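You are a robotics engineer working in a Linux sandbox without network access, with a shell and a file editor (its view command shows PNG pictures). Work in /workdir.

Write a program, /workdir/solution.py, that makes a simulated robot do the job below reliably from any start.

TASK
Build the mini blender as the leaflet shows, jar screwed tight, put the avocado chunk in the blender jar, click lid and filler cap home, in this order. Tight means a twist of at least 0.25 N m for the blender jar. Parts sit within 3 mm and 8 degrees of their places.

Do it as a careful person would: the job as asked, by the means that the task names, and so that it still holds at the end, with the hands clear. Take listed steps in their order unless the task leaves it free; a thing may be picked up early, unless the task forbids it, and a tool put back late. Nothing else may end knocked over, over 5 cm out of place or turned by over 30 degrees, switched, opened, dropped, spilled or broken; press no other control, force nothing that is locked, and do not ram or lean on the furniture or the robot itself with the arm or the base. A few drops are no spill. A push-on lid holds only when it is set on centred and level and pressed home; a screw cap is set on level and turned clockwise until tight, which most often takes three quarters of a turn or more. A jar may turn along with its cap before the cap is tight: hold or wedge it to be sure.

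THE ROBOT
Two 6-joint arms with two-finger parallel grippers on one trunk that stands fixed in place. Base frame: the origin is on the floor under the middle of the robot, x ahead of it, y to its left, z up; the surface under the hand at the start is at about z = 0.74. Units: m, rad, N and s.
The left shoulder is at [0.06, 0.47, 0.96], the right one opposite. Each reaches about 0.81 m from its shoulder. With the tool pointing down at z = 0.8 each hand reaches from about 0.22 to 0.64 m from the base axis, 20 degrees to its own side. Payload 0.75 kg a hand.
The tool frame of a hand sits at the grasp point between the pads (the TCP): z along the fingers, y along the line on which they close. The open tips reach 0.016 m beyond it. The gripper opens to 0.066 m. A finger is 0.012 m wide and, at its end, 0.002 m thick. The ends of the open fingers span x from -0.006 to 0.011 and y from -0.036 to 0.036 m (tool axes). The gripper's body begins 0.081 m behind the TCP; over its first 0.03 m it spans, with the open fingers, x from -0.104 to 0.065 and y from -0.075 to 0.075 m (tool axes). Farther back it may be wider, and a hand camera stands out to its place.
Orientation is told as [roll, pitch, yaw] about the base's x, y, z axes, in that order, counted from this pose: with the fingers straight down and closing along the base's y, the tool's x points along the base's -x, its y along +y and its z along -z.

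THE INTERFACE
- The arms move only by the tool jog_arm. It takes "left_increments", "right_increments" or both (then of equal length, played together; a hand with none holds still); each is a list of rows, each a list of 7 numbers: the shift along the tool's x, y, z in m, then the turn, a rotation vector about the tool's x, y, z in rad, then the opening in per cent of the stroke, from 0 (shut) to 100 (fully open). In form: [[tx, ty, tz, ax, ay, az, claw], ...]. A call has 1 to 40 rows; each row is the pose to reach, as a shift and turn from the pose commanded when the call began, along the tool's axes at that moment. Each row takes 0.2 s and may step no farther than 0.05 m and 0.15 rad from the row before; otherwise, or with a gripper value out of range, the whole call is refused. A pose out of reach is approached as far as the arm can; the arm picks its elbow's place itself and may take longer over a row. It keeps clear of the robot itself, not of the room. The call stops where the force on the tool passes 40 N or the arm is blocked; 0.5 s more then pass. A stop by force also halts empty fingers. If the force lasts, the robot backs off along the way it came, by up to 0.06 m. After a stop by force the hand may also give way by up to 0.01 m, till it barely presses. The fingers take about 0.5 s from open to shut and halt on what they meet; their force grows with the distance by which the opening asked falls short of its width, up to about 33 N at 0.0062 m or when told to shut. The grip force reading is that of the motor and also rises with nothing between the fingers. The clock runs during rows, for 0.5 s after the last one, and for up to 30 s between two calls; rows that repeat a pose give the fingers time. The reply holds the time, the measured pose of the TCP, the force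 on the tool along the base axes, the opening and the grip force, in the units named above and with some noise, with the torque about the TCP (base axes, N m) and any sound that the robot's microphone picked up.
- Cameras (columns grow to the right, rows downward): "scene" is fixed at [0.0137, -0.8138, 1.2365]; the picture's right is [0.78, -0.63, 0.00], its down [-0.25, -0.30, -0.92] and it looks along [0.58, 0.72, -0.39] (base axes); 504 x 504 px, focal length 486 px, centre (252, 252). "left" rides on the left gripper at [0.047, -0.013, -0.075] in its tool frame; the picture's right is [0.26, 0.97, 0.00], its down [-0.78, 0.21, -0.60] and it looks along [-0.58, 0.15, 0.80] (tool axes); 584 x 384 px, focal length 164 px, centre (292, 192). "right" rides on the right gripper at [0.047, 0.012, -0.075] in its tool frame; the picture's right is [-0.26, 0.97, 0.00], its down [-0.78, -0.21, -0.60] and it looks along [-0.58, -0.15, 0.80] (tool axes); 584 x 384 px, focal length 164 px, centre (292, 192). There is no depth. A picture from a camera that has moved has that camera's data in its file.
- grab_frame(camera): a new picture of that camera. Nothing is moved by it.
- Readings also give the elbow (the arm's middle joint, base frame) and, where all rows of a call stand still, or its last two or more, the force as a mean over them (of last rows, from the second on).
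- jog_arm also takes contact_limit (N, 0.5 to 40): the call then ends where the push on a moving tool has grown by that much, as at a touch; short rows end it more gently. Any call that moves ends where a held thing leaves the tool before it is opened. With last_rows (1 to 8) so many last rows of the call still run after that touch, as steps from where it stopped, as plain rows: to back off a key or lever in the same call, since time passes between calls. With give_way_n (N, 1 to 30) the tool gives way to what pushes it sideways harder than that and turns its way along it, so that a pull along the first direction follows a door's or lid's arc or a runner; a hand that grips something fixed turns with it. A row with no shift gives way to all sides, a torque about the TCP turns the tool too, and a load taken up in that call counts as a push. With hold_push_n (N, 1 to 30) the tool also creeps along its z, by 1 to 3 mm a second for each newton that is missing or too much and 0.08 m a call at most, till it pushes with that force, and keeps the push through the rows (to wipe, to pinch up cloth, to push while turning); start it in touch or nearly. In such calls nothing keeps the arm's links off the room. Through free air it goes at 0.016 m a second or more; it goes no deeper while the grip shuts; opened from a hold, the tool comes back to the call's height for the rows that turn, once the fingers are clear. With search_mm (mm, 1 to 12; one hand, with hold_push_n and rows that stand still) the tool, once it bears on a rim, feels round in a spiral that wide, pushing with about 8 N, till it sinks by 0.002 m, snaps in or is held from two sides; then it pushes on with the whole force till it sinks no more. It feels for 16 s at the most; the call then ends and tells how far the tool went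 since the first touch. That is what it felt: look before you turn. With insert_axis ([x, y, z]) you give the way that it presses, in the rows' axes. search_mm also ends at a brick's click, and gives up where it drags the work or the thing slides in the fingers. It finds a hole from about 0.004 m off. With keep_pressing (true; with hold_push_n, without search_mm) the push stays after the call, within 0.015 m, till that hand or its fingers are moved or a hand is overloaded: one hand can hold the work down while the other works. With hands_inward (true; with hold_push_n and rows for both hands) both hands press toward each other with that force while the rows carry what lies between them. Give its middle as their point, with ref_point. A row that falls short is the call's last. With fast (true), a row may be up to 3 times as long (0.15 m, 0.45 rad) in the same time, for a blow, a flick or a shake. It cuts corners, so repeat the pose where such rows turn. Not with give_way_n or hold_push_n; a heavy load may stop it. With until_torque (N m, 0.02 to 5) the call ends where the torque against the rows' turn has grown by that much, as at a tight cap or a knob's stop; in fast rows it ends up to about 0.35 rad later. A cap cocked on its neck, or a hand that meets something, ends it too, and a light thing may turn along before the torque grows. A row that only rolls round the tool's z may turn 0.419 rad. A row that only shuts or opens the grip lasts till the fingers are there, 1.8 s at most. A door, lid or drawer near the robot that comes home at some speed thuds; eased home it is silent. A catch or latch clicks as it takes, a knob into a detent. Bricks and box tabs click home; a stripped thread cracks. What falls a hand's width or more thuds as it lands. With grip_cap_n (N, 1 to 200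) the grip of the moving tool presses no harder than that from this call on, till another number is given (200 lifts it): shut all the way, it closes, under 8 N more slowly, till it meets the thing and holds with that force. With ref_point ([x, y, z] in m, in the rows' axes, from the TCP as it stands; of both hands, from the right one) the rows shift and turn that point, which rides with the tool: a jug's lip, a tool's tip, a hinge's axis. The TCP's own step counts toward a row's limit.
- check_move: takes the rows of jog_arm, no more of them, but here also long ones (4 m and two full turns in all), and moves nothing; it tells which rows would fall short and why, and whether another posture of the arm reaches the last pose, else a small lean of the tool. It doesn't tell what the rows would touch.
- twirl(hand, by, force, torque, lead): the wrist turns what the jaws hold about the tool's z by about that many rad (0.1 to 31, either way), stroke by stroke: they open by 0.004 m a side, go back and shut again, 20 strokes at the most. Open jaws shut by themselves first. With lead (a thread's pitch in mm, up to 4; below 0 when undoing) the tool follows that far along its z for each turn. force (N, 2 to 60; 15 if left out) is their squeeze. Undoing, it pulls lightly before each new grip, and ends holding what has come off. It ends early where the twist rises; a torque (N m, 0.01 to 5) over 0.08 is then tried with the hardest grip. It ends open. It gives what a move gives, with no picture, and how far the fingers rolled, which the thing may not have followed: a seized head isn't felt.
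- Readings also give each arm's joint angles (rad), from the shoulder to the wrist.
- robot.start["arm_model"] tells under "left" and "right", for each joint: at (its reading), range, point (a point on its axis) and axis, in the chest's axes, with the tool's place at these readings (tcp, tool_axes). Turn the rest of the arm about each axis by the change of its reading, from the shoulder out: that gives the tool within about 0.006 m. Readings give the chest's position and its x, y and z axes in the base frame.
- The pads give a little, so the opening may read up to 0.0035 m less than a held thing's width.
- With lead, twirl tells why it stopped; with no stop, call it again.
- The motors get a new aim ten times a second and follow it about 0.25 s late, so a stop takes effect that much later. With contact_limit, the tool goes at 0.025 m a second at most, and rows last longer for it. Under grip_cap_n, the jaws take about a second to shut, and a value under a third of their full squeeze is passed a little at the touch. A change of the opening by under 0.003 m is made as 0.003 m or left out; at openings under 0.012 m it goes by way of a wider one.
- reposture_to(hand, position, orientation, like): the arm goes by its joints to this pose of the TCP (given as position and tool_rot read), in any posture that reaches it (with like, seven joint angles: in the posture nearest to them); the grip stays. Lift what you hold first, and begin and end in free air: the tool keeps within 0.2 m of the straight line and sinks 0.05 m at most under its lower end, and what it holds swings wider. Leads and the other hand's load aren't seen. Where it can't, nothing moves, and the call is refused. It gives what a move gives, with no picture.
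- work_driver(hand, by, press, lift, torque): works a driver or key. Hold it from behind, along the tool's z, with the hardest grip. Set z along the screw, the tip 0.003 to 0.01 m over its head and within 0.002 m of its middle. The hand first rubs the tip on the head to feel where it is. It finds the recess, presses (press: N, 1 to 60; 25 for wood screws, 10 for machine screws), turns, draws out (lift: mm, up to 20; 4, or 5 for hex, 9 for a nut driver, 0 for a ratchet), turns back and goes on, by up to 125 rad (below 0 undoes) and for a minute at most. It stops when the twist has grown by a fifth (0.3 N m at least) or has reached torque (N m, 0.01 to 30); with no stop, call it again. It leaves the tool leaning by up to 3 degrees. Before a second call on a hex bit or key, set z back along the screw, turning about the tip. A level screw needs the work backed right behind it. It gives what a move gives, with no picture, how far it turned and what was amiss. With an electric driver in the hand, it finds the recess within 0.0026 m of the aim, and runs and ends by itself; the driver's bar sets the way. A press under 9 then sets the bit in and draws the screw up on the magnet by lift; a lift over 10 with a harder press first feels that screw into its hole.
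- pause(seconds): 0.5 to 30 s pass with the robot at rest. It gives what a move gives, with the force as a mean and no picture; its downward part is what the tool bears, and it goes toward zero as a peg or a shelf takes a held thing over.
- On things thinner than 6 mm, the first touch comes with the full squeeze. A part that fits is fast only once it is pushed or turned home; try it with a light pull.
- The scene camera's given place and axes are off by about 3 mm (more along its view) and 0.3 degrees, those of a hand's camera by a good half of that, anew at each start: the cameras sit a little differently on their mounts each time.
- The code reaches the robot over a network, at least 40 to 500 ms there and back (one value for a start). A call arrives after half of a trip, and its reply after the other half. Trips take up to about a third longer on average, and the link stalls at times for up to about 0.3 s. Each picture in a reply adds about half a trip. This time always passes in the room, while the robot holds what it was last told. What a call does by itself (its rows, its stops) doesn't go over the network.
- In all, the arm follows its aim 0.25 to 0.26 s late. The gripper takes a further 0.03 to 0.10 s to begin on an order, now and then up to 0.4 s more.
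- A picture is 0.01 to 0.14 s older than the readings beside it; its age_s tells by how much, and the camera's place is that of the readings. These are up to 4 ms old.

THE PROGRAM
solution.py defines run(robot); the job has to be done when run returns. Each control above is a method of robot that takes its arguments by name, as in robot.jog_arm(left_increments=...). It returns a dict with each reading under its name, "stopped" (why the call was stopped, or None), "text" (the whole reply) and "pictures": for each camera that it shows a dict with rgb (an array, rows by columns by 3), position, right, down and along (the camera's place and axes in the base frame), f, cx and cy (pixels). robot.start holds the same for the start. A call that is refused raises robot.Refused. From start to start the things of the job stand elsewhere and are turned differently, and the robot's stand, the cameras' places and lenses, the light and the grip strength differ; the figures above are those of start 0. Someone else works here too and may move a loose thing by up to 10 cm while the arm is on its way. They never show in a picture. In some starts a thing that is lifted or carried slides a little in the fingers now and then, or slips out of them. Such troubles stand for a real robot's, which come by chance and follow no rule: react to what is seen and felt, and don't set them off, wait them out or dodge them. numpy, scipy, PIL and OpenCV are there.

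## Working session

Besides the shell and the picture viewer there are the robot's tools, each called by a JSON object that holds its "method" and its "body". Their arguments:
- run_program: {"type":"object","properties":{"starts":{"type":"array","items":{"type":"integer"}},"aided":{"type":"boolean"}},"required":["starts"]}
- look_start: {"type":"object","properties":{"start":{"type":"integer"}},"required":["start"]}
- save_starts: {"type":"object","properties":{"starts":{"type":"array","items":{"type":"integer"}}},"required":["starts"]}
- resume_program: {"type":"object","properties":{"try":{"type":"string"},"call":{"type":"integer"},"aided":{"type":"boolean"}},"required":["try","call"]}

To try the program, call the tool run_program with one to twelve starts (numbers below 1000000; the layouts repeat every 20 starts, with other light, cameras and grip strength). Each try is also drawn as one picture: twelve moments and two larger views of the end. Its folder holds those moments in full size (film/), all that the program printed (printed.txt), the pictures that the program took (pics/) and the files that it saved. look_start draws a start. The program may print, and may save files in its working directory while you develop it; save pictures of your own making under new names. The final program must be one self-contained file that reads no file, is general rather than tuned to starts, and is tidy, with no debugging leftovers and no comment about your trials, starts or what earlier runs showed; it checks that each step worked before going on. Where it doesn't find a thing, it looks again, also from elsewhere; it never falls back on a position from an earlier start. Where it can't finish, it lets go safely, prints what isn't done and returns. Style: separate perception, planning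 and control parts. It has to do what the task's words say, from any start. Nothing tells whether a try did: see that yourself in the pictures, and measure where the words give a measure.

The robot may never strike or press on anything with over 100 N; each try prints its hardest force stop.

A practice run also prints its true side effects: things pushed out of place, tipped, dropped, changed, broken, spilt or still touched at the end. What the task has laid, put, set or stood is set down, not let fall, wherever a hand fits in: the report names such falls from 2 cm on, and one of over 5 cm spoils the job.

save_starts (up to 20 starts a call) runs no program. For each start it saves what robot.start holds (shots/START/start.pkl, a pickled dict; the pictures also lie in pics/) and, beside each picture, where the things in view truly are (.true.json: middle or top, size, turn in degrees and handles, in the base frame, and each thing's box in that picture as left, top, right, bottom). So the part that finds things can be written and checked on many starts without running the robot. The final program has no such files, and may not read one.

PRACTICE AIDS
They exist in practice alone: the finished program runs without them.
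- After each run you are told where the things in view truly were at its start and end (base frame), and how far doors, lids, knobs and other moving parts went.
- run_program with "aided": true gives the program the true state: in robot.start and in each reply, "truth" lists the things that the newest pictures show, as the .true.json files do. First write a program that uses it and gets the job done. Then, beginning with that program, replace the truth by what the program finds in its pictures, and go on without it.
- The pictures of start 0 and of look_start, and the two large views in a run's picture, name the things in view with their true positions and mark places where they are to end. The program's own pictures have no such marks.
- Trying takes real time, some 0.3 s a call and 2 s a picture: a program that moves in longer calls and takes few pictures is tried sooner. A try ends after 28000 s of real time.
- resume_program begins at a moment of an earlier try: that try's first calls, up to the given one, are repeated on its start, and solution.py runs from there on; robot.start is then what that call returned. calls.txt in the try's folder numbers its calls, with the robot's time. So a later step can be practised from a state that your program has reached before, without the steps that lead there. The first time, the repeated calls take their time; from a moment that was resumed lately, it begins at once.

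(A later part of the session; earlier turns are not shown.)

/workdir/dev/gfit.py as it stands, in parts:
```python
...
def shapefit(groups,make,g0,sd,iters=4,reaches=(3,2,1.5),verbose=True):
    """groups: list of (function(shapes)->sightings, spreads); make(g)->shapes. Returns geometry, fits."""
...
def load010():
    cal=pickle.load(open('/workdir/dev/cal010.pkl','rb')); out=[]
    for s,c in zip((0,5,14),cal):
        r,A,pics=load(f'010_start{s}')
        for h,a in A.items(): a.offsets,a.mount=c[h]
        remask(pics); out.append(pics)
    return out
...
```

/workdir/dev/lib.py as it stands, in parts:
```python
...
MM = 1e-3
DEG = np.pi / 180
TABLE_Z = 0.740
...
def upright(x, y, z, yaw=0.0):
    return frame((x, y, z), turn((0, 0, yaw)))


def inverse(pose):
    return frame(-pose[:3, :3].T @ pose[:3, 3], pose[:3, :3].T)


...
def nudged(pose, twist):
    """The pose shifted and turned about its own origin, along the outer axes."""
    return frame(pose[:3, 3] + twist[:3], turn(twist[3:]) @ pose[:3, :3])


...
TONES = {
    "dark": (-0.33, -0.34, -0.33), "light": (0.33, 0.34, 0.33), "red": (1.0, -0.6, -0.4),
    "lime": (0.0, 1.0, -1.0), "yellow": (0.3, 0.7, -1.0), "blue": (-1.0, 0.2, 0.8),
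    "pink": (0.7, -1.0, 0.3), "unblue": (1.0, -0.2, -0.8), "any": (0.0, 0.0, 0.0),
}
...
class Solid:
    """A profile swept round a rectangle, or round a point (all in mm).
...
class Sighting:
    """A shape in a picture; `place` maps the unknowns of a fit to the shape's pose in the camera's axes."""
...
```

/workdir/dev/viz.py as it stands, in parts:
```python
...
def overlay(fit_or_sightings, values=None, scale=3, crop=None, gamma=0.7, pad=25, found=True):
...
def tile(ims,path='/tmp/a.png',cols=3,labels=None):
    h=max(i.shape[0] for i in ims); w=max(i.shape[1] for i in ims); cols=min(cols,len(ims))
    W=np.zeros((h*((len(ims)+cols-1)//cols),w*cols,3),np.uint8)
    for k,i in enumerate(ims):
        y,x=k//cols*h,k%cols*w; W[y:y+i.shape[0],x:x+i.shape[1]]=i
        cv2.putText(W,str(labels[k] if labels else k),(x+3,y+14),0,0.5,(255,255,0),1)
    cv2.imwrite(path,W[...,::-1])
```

View /tmp/a.png

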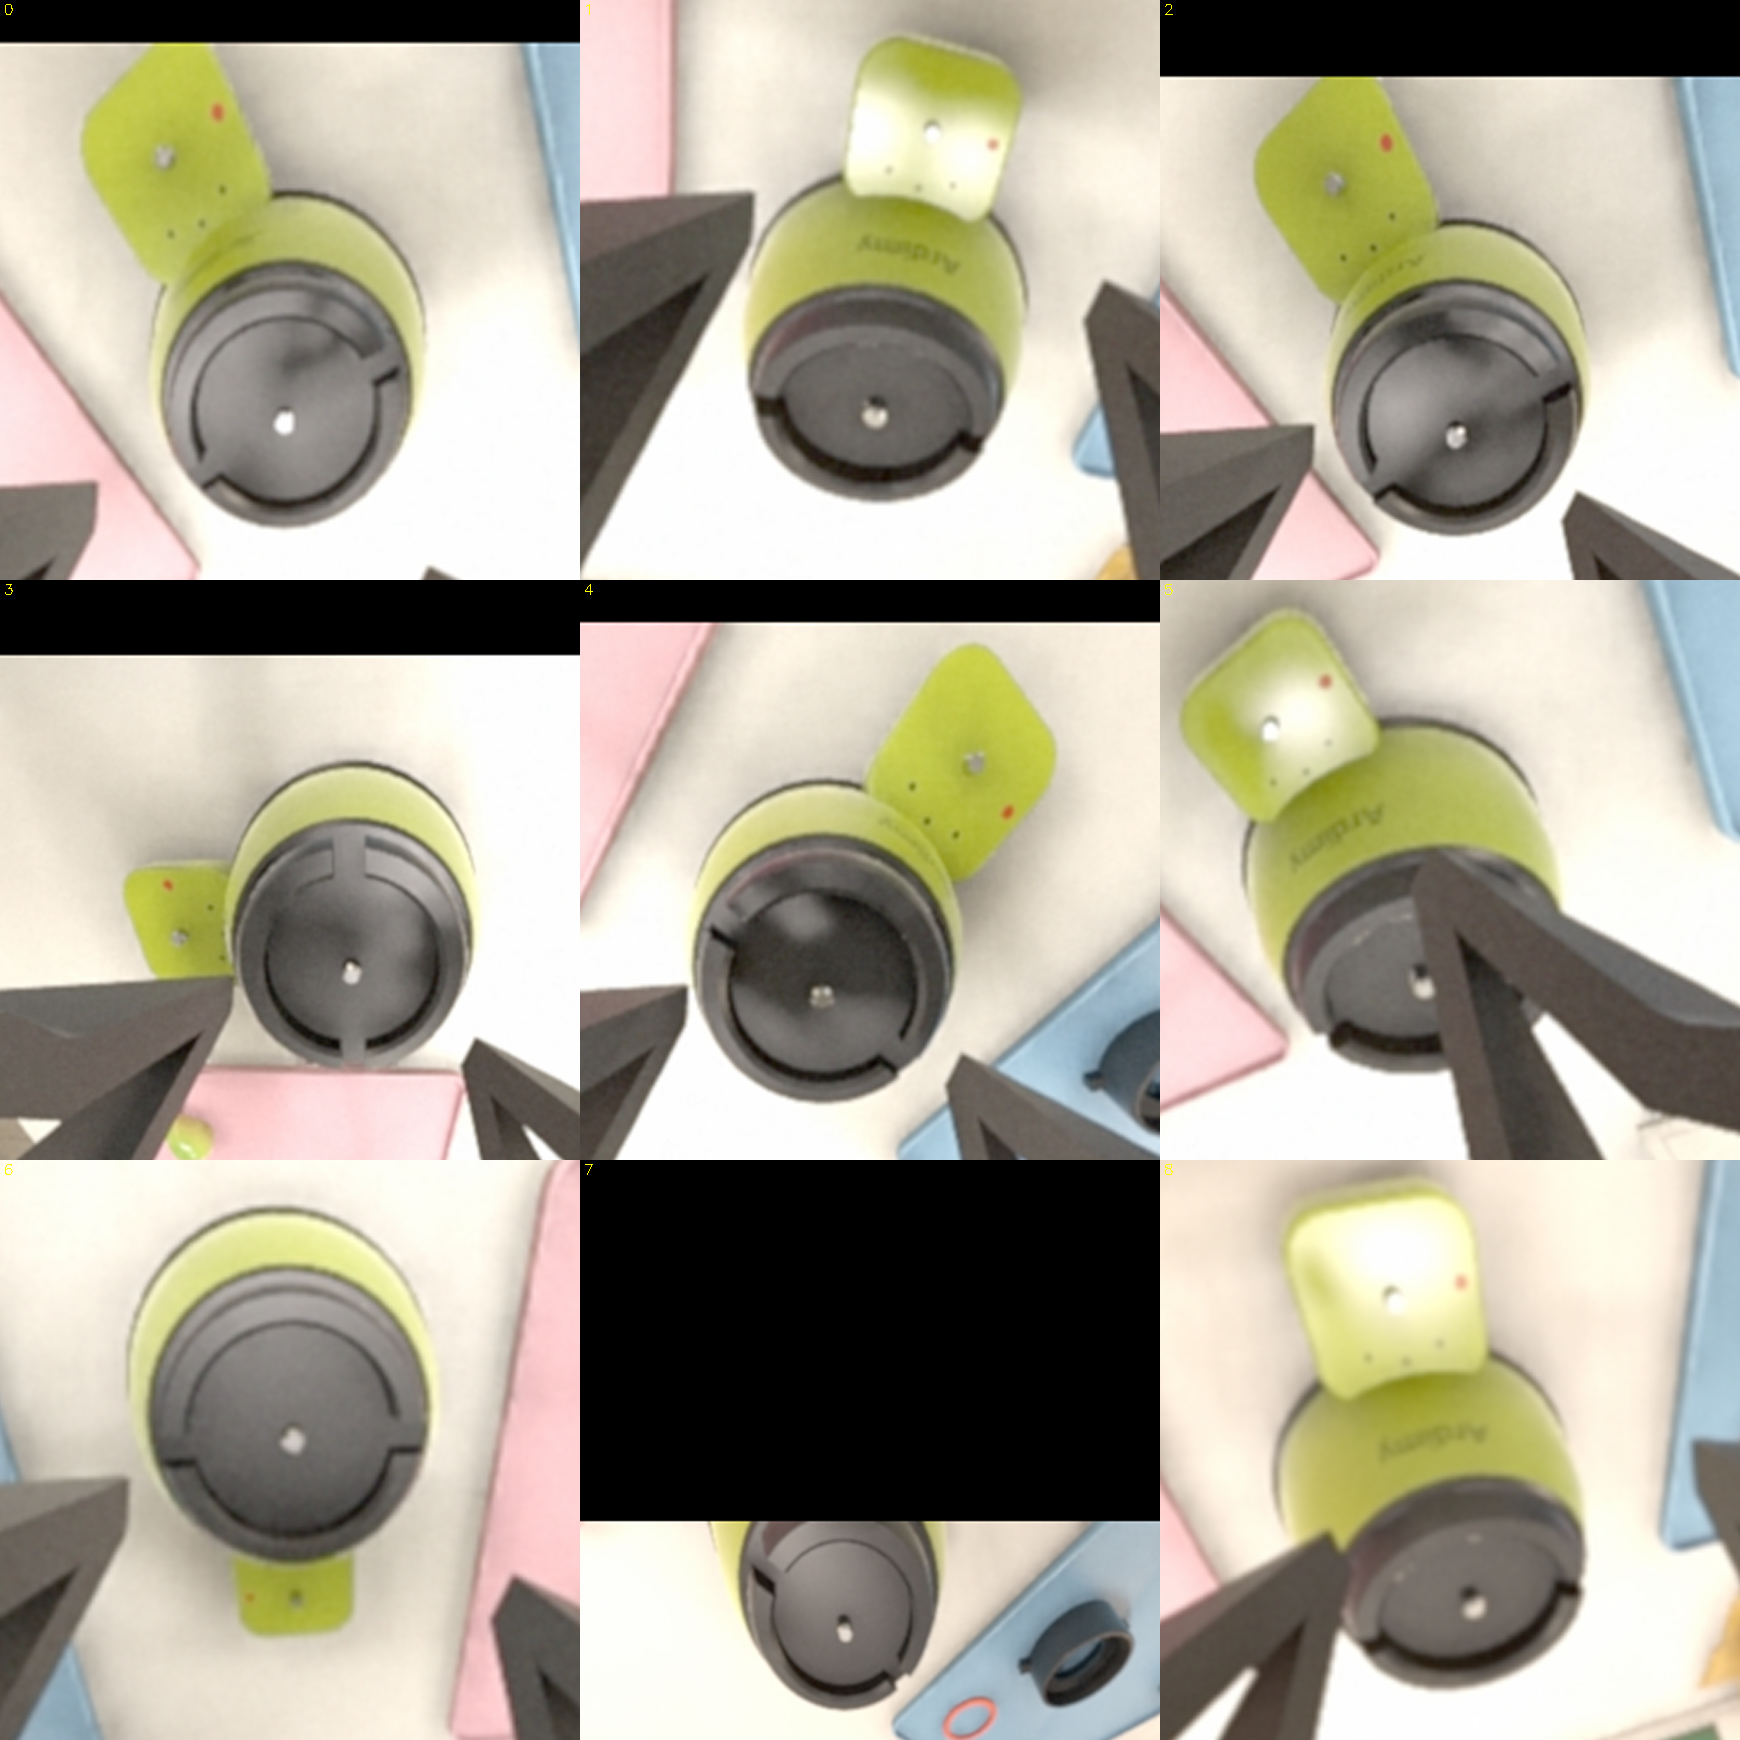

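View /tmp/b.png

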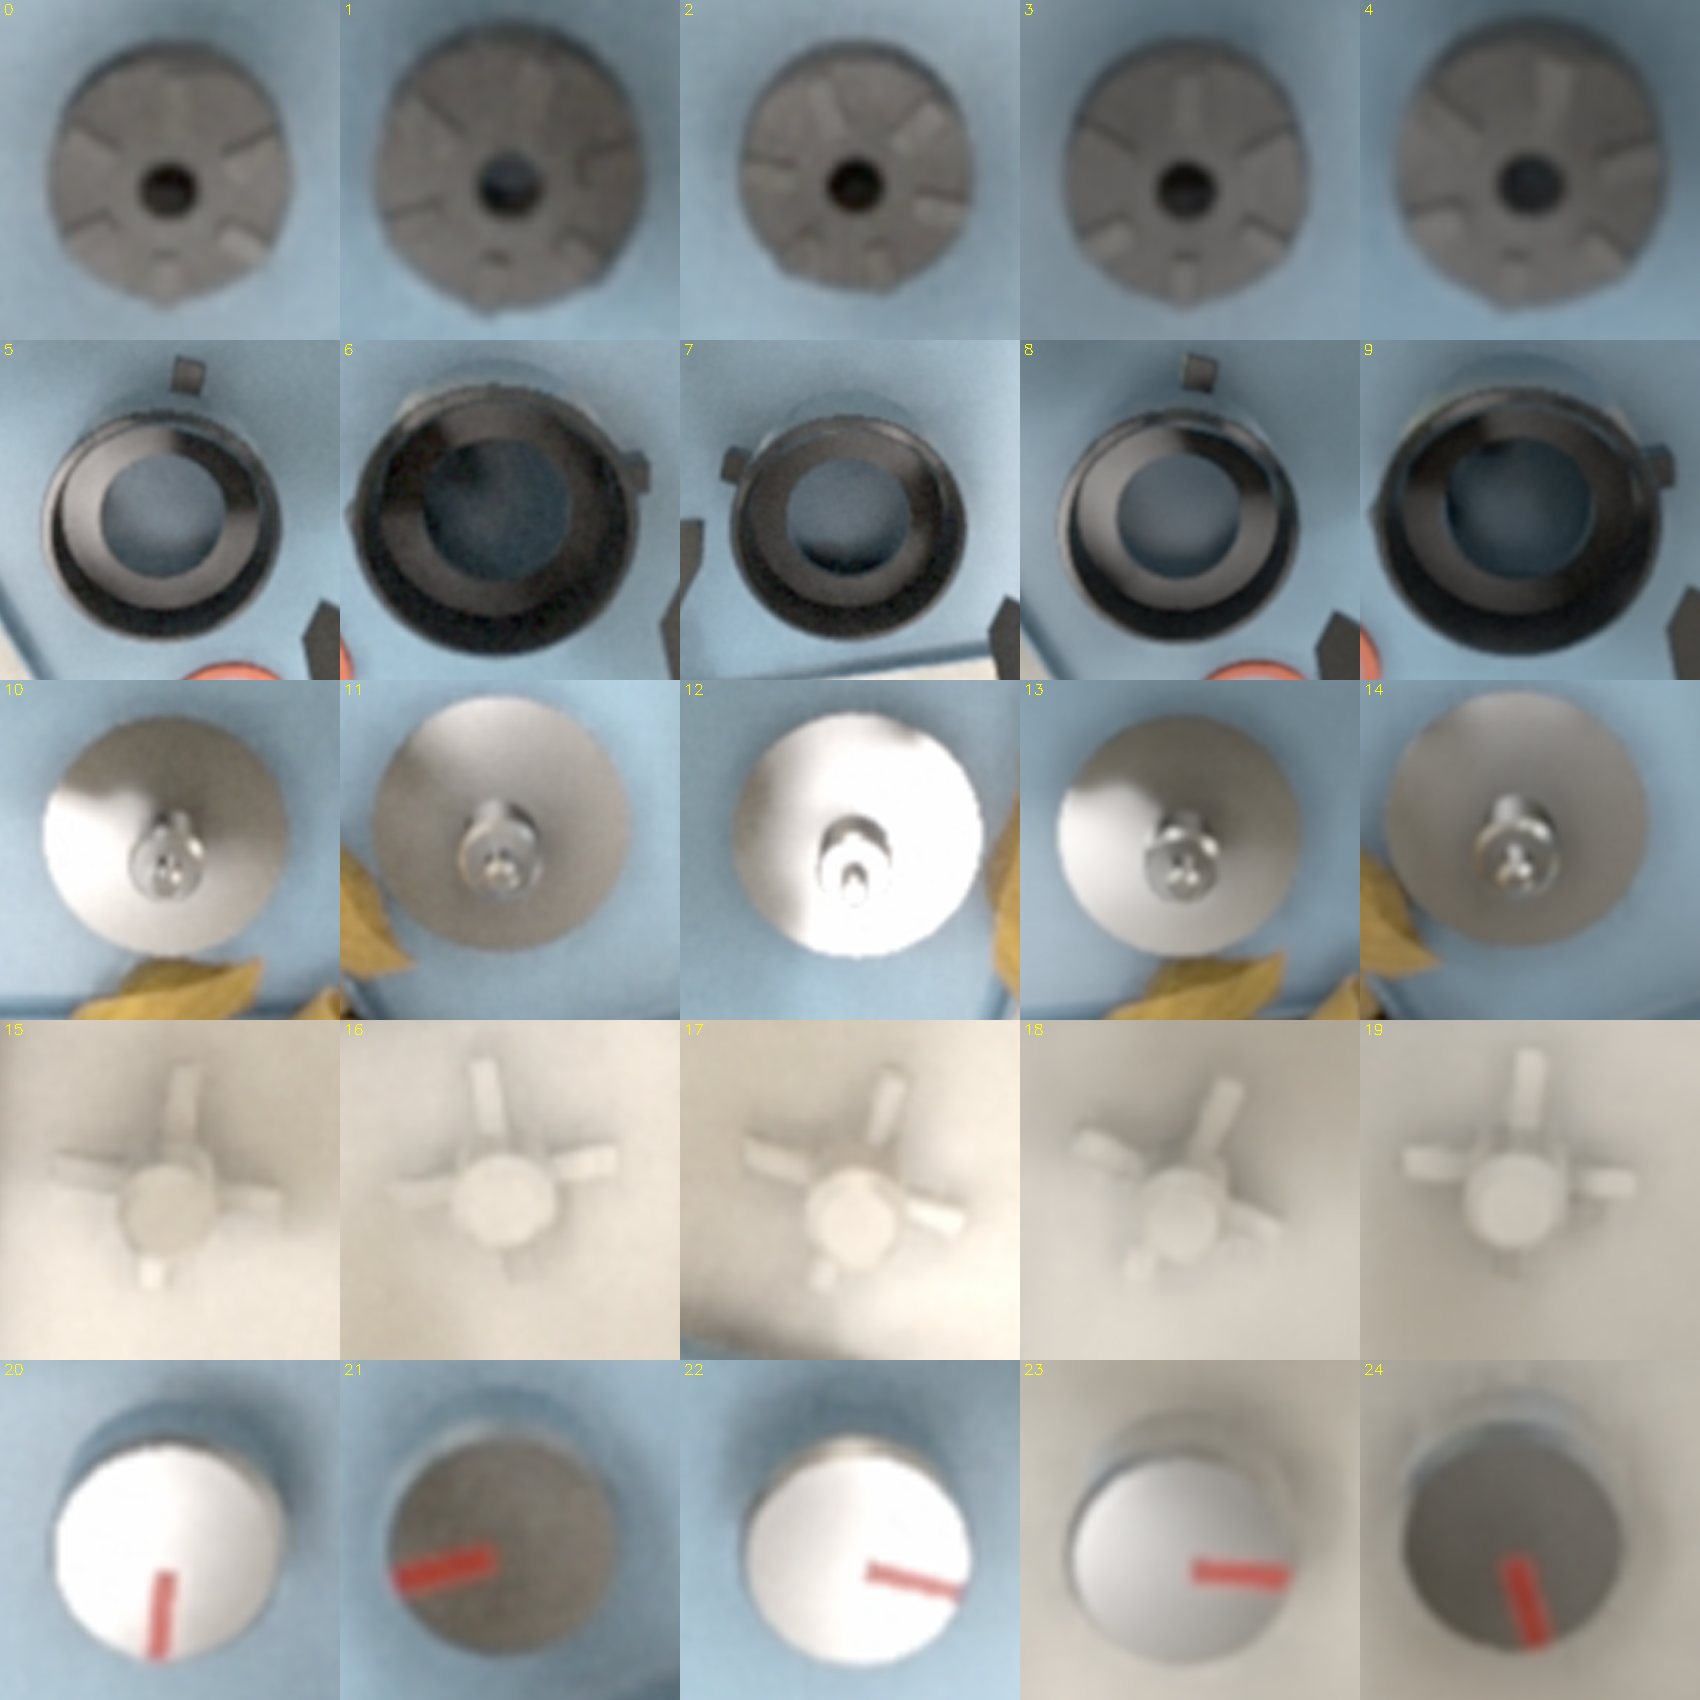

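```bash
cd /workdir; cat >> dev/gfit.py <<'E'
def obj_group(ps,T0,spreads=(2*MM,2*MM,0.2*MM,0.05*DEG,0.05*DEG,2*DEG),jit=(0.4*MM,0.1*DEG)):
    cams=[inverse(p.pose) for p in ps]
    return (lambda shape:[Sighting(p,shape,lambda x,c=c:c@nudged(T0,x),jitter=jit) for p,c in zip(ps,cams)]),spreads
E
cat > /tmp/g.py <<'E'
import sys; sys.path.insert(0,'/workdir/dev')
from gfit import *
D=load010()
def base(g):
    rf,hf,r0,r1,r2,r3,r4,z4,r5,z5,ro,zt,ri,hx,hy,hr,hz,sx,sz,sr,mz,mr=g
    return [Solid([(0,0,None),(rf,0,'dark'),(rf,hf,'dark'),(r0,hf+.01,'lime'),(r1,20,'lime'),(r2,36,'lime'),(r3,52,'lime'),(r4,z4,'dark'),(r5,z5,'dark'),(ro,z5+0.01,'dark'),(ro,zt,'dark'),(ri,zt,None),(ri,z5,None),(0,z5,None)],creases=(3,7),spacing=2.5),
      Solid([(0,1,None),(hr,1,'lime'),(hr,hz,'lime'),(0,hz,None)],half=((hx-40)/2-hr,hy-hr),at=(-(hx+40)/2,0,0),spacing=2),
      Solid([(0,hz,None),(sr,hz,None),(sr,sz,'unlime'),(0,sz,None)],at=(-sx,0,0)),
      Solid([(0,z5,None),(mr,z5,None),(mr,mz,'light'),(0,mz,None)])]
TONES['unlime']=(0,-1,1)
G=[]
for pics in D:
    for h in('left','right'):
        ps=[p for p in pics if p.tag=='base' and p.arm.side==h]; c=ps[0].truth['mini blender base']['centre']
        G.append(obj_group(ps,upright(c[0]+0.021,c[1],TABLE_Z)))
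g0=[60,4,58,57,54,49,43,68,40,77,38,84,30.2,102,25,12,27,76,35,2.6,84,2.8]
g,fits=shapefit(G,base,g0,[1,2,2,3,3,3,3,4,3,3,2,1,1,2,2,3,4,2,3,1,2,1],iters=5)
for f in fits: print(f.values[:3]/MM,f.values[5]/DEG,f.support)
ims=overlay(fits[2],scale=580,pad=8)[:6]+overlay(fits[3],scale=580,pad=8)[:3]; tile(ims,cols=3)
E
time python3 /tmp/g.py
```

```text
med 0.855 sup 0.46 [ 59.65   9.59  57.36  56.76  54.15  50.24  43.47  69.04  40.01  77.85  38.    83.51  30.08 101.42  25.66  12.23  25.73  76.64  35.66   2.28  82.73   2.47]
med 0.490 sup 0.69 [ 59.58  10.84  57.22  56.71  54.12  50.62  43.6   69.59  40.12  77.78  37.98  83.35  30.06 101.32  26.16  12.67  24.77  77.48  35.37   2.06  81.51   2.5 ]
med 0.388 sup 0.75 [ 59.54  11.37  57.19  56.7   54.05  50.76  43.62  69.92  40.23  77.82  37.97  83.32  30.06 101.29  26.35  12.88  24.62  78.54  34.37   2.2   81.46   2.64]
med 0.370 sup 0.77 [ 59.54  11.5   57.18  56.7   54.02  50.82  43.63  70.08  40.32  77.94  37.96  83.32  30.07 101.31  26.44  13.08  24.63  78.83  33.98   2.36  81.49   2.69]
med 0.366 sup 0.77 [ 59.53  11.72  57.18  56.71  54.02  50.86  43.63  70.2   40.38  78.03  37.97  83.39  30.07 101.29  26.47  13.17  24.76  78.85  34.06   2.38  81.57   2.69]
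sd [0.04 0.17 0.04 0.03 0.03 0.03 0.02 0.05 0.04 0.07 0.02 0.02 0.03 0.07 0.03 0.12 0.13 0.08 0.26 0.07 0.19 0.09]
[-0.8  -0.54 -0.53] -0.2569777985342258 0.7917369761783715
[-1.46 -2.11 -0.7 ] -0.38174909160357573 0.7193235133562034
[ 0.62 -0.23 -0.55] -0.13083506657643088 0.8216071295661129
[ 0.13 -0.53 -0.56] -0.25557719571863563 0.7279222898540018
[-4.38  0.8  -0.55] 0.05542370794109672 0.8300267170281274
[-4.41 -0.22 -0.5 ] -0.17103164399809034 0.7046682882395815
real	1m14.387s
user	1m16.884s
sys	0m1.484s
```

View /tmp/a.png

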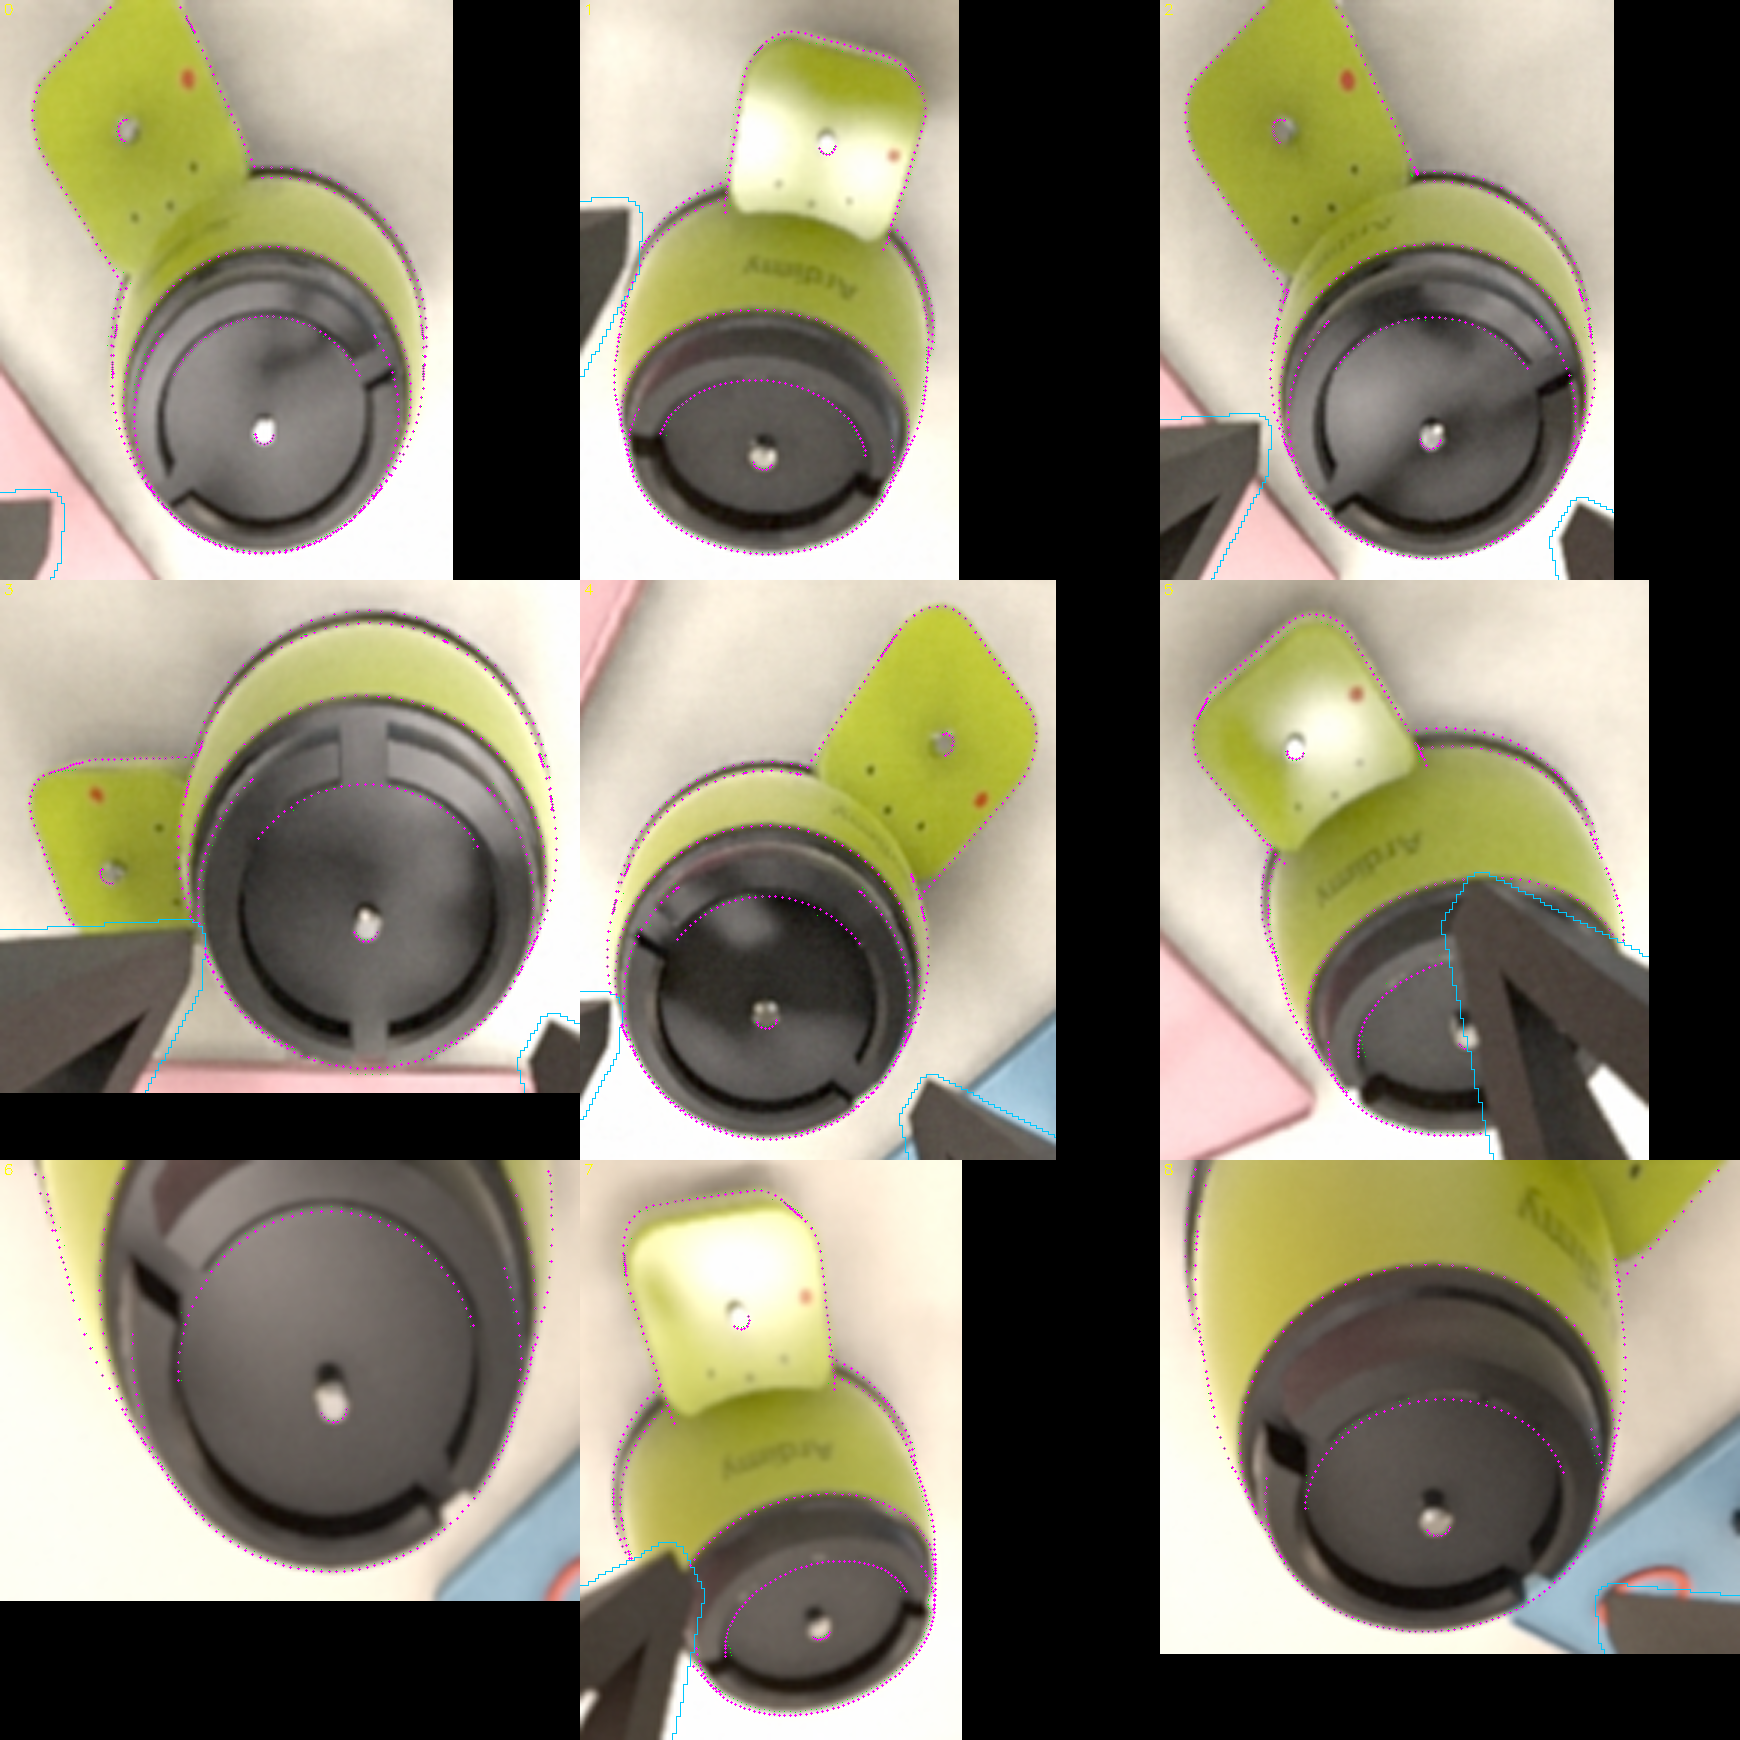

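```bash
cd /workdir; ls; ls src dev runs; wc -l src/*.py dev/*.py; cat src/a_geometry.py src/b_control.py
```

```text
dev
pics
runs
shots
solution.py
src
start0
dev:
build.py
cal010.pkl
explib.py
fitkp.py
gfit.py
globfit.py
kin.py
lib.py
mont.py
trayfit.py
viz.py
x1.py
x2.py
x_common.py

runs:
002_start8
003_start0
004_start0
005_start2
006_start0
007_start0
007_start17
007_start20
007_start5
008_start0
009_start0
009_start14
010_start0
010_start14
010_start5
011_start5
012_start5

src:
a_geometry.py
b_control.py
c_vision.py
d_models.py
  166 src/a_geometry.py
  150 src/b_control.py
  315 src/c_vision.py
   22 src/d_models.py
    7 dev/build.py
   36 dev/explib.py
    2 dev/fitkp.py
   80 dev/gfit.py
   50 dev/globfit.py
   30 dev/kin.py
  653 dev/lib.py
   19 dev/mont.py
   67 dev/trayfit.py
   35 dev/viz.py
   32 dev/x1.py
   22 dev/x2.py
   13 dev/x_common.py
 1699 total
"""Builds the mini blender, puts the avocado in and closes it.

The file has four parts: geometry, control (arms), perception (hand cameras) and planning (the job).
Lengths are in m and angles in rad unless a name or a comment says otherwise.
"""
import cv2
import numpy as np
from scipy.spatial.transform import Rotation

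MM = 1e-3
DEG = np.pi / 180
TABLE_Z = 0.740
TRAY_Z = 0.744
UP = np.array([0.0, 0.0, 1.0])
FINGERS_DOWN = np.diag([-1.0, 1.0, -1.0])
LONGEST_STRETCH = 0.596


class Setback(Exception):
    """A step did not work out."""


# ======================================================================================
# Geometry
# ======================================================================================

def turn(vector):
    return cv2.Rodrigues(np.asarray(vector, float))[0]


def turn_vector(matrix):
    return Rotation.from_matrix(matrix[:3, :3]).as_rotvec()


def frame(point=(0, 0, 0), axes=None):
    pose = np.eye(4)
    pose[:3, 3] = point
    if axes is not None:
        pose[:3, :3] = axes
    return pose


def upright(x, y, z, yaw=0.0):
    return frame((x, y, z), turn((0, 0, yaw)))


def inverse(pose):
    return frame(-pose[:3, :3].T @ pose[:3, 3], pose[:3, :3].T)


def carry(pose, points):
    return np.asarray(points) @ pose[:3, :3].T + pose[:3, 3]


def nudged(pose, twist):
    """The pose shifted and turned about its own origin, along the outer axes."""
    return frame(pose[:3, 3] + twist[:3], turn(twist[3:]) @ pose[:3, :3])


def twist_between(start, end):
    return np.r_[end[:3, 3] - start[:3, 3], turn_vector(end[:3, :3] @ start[:3, :3].T)]


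def raised(pose, height):
    return frame(pose[:3, 3] + height * UP, pose[:3, :3])


def yaw_of(pose):
    return np.arctan2(pose[1, 0] - pose[0, 1], pose[0, 0] + pose[1, 1])


def lean_of(pose):
    return np.arccos(np.clip(pose[2, 2], -1, 1))


def wrap(angle, period=2 * np.pi):
    return (angle + period / 2) % period - period / 2


def unit(vectors):
    return vectors / (np.linalg.norm(vectors, axis=-1, keepdims=True) + 1e-12)


def tool_axes(heading, tilt):
    """Fingers that lean toward the heading and close along a level line across it."""
    return turn((0, 0, heading)) @ turn((0, -tilt, 0)) @ FINGERS_DOWN


class Chain:
    """Kinematics of one arm."""

    JOINTS = [0, 1, 3, 4, 5, 6]

    def __init__(self, model, chest):
        self.home = np.array(model["at"])[self.JOINTS]
        self.limits = np.array(model["range"])[self.JOINTS]
        self.points = np.array(model["point"])[self.JOINTS] + chest
        self.axes = unit(np.array(model["axis"])[self.JOINTS])
        axes = Rotation.from_matrix(np.array(model["tool_axes"]).T).as_matrix()
        self.tool = frame(np.array(model["tcp"]) + chest, axes)
        self.shoulder = self.points[1]

    def _walk(self, joints):
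        pose, axes, points = np.eye(4), [], []
        for axis, point, angle in zip(self.axes, self.points, joints - self.home):
            axes.append(pose[:3, :3] @ axis)
            points.append(carry(pose, point))
            step = turn(axis * angle)
            pose = pose @ frame(point - step @ point, step)
        return pose @ self.tool, np.array(axes), np.array(points)

    def pose(self, joints):
        return self._walk(joints)[0]

    def jacobian(self, joints):
        pose, axes, points = self._walk(joints)
        return np.vstack([np.cross(axes, pose[:3, 3] - points).T, axes.T])

    def solve(self, target, joints):
        """The joint angles near the given ones that reach the target, or None."""
        joints = np.array(joints, float)
        for _ in range(40):
            error = twist_between(self.pose(joints), target)
            if np.abs(error).max() < 1e-6:
                return joints
            slope = self.jacobian(joints)
            step = np.linalg.solve(slope.T @ slope + 1e-7 * np.eye(6), slope.T @ error)
            joints += step * min(1.0, 0.3 / np.abs(step).max())
        return None

    def blend(self, joints, pose, spreads=(0.6e-3, 0.25 * MM, 0.8e-3)):
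        """A compromise of joint angles and a tool pose, given the spreads of angle, place and turn."""
        weights = 1 / np.repeat(spreads[1:], 3)
        slope = self.jacobian(joints) * weights[:, None]
        error = twist_between(self.pose(joints), pose) * weights
        return joints + np.linalg.solve(slope.T @ slope + np.eye(6) / spreads[0] ** 2, slope.T @ error)

    def weight_torques(self, joints):
        """Roughly what the arm's weight asks of the shoulder and the elbow (N m), zero for the other joints."""
        pose, axes, points = self._walk(joints)
        centres = np.array([(points[1] + points[2]) / 2, (points[2] + points[4]) / 2, carry(pose, (0, 0, -0.11))])
        weights = np.outer([8.0, 9.0, 9.0], -UP)
        torques = np.zeros(6)
        for k in (1, 2):
            torques[k] = axes[k] @ np.cross(centres[k - 1:] - points[k], weights[k - 1:]).sum(0)
        return torques

    def stretch(self, target):
        """How far the wrist is from the shoulder with the tool at the target."""
        length = np.linalg.norm(self.tool[:3, 3] - self.points[4])
        return np.linalg.norm(carry(target, (0, 0, -length)) - self.shoulder)

    def posture(self, target):
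        """Elbow-up joint angles for the target, clear of the limits and of a straight wrist, or None."""
        if self.stretch(target) > LONGEST_STRETCH:
            return None
        seed = self.home.copy()
        now, wanted = self.tool[:3, 3] - self.shoulder, target[:3, 3] - self.shoulder
        seed[0] += self.axes[0, 2] * wrap(np.arctan2(wanted[1], wanted[0]) - np.arctan2(now[1], now[0]))
        seed[5] = wrap(seed[5] + self.axes[5, 2] * yaw_of(target @ inverse(self.pose(seed))))
        joints = self.solve(target, seed)
        if joints is None:
            return None
        joints[5] = wrap(joints[5])
        free = np.all((joints > self.limits[:, 0] + 0.1) & (joints < self.limits[:, 1] - 0.1))
        return joints if free and joints[4] > 0.3 else None


# ======================================================================================
# Control
# ======================================================================================

STROKE = 0.066
JOINT_STIFFNESS = np.array([45.0, 280.0, 260.0, 15.0, 80.0, 10.0])  # N m per rad
SAG = 2.45e-3  # rad per N m of the arm's weight
FRICTION = 1.85e-3  # rad per N m of the arm's weight
PLAIN_FRICTION = np.array([2.0, 0.0, 0.0, 1.5, 2.5, 2.5]) * 1e-3  # rad
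TRACE = []


class Arm:
    """Moves one arm in joint space, making up for the sag and the friction of its soft joints.

    A joint stays put while its aim lies within a dead band below its angle, so it is aimed at that end of the
    band in whose direction it has to go, and at the middle when it has to stay.
    """

    def __init__(self, robot, side):
        self.robot, self.side = robot, side
        start = robot.start
        self.chain = Chain(start["arm_model"][side], np.array(start["chest position"]))
        self._read(start)
        self.told_mount = inverse(self.chain.pose(self.joints)) @ camera_pose(start["pictures"][side])
        self.mount = self.told_mount.copy()
        self.offsets = np.zeros(6)
        self.trim = np.zeros(6)
        self.claw = 100.0
        self.aim = None

    def _read(self, reply):
        axes = Rotation.from_euler("xyz", reply[self.side + "_tool_rot"]).as_matrix() @ FINGERS_DOWN
        angles = np.array(reply[self.side + "_joint angles"])[Chain.JOINTS]
        self.joints = self.chain.blend(angles, frame(reply[self.side + "_position"], axes))
        self.width = reply[self.side + "_gripper_width"]
        self.squeeze = reply[self.side + "_finger_force"]
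        self.force = np.array(reply.get(self.side + "_mean force", reply[self.side + "_wrist_force"]))
        self.torque = np.array(reply[self.side + "_torque"])
        self.reply = reply

    @property
    def pose(self):
        return self.chain.pose(self.joints + self.offsets)

    def look(self):
        return Picture(self.robot.grab_frame(camera=self.side)["pictures"][self.side], self)

    def lead(self, joints, ways=0):
        """The aims for the joints to arrive at these angles going their ways (1, -1, or 0 to stay)."""
        torques = self.chain.weight_torques(joints)
        return joints - SAG * torques + self.trim + ways * (PLAIN_FRICTION + FRICTION * np.abs(torques))

    def anchor(self):
        """Makes the commanded pose known without moving the hand."""
        self.aim = self.lead(self.joints)
        pose = self.chain.pose(self.aim)
        angles = Rotation.from_matrix(pose[:3, :3] @ FINGERS_DOWN).as_euler("xyz")
        self._read(self.robot.reposture_to(hand=self.side, position=pose[:3, 3].tolist(),
                                           orientation=angles.tolist(), like=np.insert(self.aim, 2, 0).tolist()))

    def play(self, aims, **options):
        """Sends joint aims as rows and tells whether they all ran."""
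        rows, last = [], self.aim
        for aim in aims:
            step = twist_between(self.chain.pose(last), self.chain.pose(aim))
            parts = int(max(np.linalg.norm(step[:3]) / 0.045, np.linalg.norm(step[3:]) / 0.135)) + 1
            rows += [last + (aim - last) * (k + 1) / parts for k in range(parts)]
            last = aim
        for first in range(0, len(rows), 40):
            chunk, back = rows[first:first + 40], inverse(self.chain.pose(self.aim))
            steps = [back @ self.chain.pose(aim) for aim in chunk]
            increments = [[*map(float, step[:3, 3]), *map(float, turn_vector(step)), float(self.claw)]
                          for step in steps]
            reply = self.robot.jog_arm(**{self.side + "_increments": increments}, **options)
            self._read(reply)
            self.aim = chunk[-1]
            TRACE.append((self.side, self.aim.copy(), self.joints.copy(), self.force, self.width, reply["stopped"]))
            if reply["stopped"]:
                print("stopped:", reply["stopped"])
                self.aim = self.lead(self.joints)
                return False
        return True

    def follow(self, path, free=True):
        """Leads the joint readings along a path; in free air, what they miss its end by trims later aims."""
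        before, aims = self.joints, []
        for last, joints in zip([before, *path], path):
            step = joints - last
            ways = np.sign(step) * (np.abs(step) > 0.02 * np.abs(step).max())
            aims.append(self.lead(joints, ways))
        done = self.play(aims + aims[-1:])
        if done and free:
            self.trim += 0.2 * (ways != 0) * np.clip(path[-1] - self.joints, -4e-3, 4e-3)
        return done

    def settle(self, target, tolerance=0.7 * MM, tries=6):
        """Nudges the hand until it is read within the tolerance of the target."""
        for _ in range(tries):
            error = twist_between(self.pose, target)
            if np.linalg.norm(error[:3]) < tolerance and np.linalg.norm(error[3:]) < 0.8 * DEG:
                return True
            now = self.joints + self.offsets
            step = self.chain.blend(now, target, (max(8e-3, 4 * np.linalg.norm(error)), 0.3 * MM, 6e-3)) - now
            ways = np.sign(step) * (np.abs(step) > 0.7e-3)
            goal = self.joints + step
            self.play([self.lead(goal, ways)] * 2)
            self.trim += 0.25 * (ways != 0) * np.clip(goal - self.joints, -4e-3, 4e-3)
        return False

    def _eased(self, target, pace, least=0):
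        step = twist_between(self.pose, target)
        count = int(max(np.linalg.norm(step[:3]) / pace, np.linalg.norm(step[3:]) / (4 * pace), least)) + 2
        return (1 - np.cos(np.pi * np.arange(1, count + 1) / count)) / 2

    def move(self, target, pace=0.02, free=True):
        """Goes to the target along a straight line, by about `pace` for each row."""
        start, joints, path = self.pose, self.joints + self.offsets, []
        step = twist_between(start, target)
        for share in self._eased(target, pace):
            joints = self.chain.solve(nudged(start, share * step), joints)
            if joints is None:
                raise Setback("a pose is out of reach")
            path.append(joints - self.offsets)
        return self.follow(path, free)

    def swing(self, target, pace=0.022):
        """Goes to the target with all joints turning in step."""
        goal = self.chain.posture(target)
        if goal is None:
            raise Setback("a pose is out of reach")
        step = goal - self.offsets - self.joints
        shares = self._eased(target, pace, np.abs(step).max() / (4 * pace))
        return self.follow([self.joints + share * step for share in shares])

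    def rest(self, rows=2, **options):
        """Lets every joint stand free in the middle of its dead band."""
        return self.play([self.lead(self.joints)] * rows, **options)

    def set_fingers(self, width, squeeze=200):
        self.claw = float(np.clip(100 * width / STROKE, 0, 100))
        self.rest(6 if squeeze < 200 else 3, grip_cap_n=squeeze)

    def bear(self, joints, force, twist=(0, 0, 0)):
        """The aims that make the hand, held up at these readings, exert a force and a twist."""
        torques = self.chain.jacobian(joints + self.offsets).T @ np.r_[force, twist]
        ways = np.sign(torques) * (np.abs(torques) > 0.3) * np.array([0, 1, 1, 0, 0, 0])
        return self.lead(joints, ways) + torques / JOINT_STIFFNESS
```

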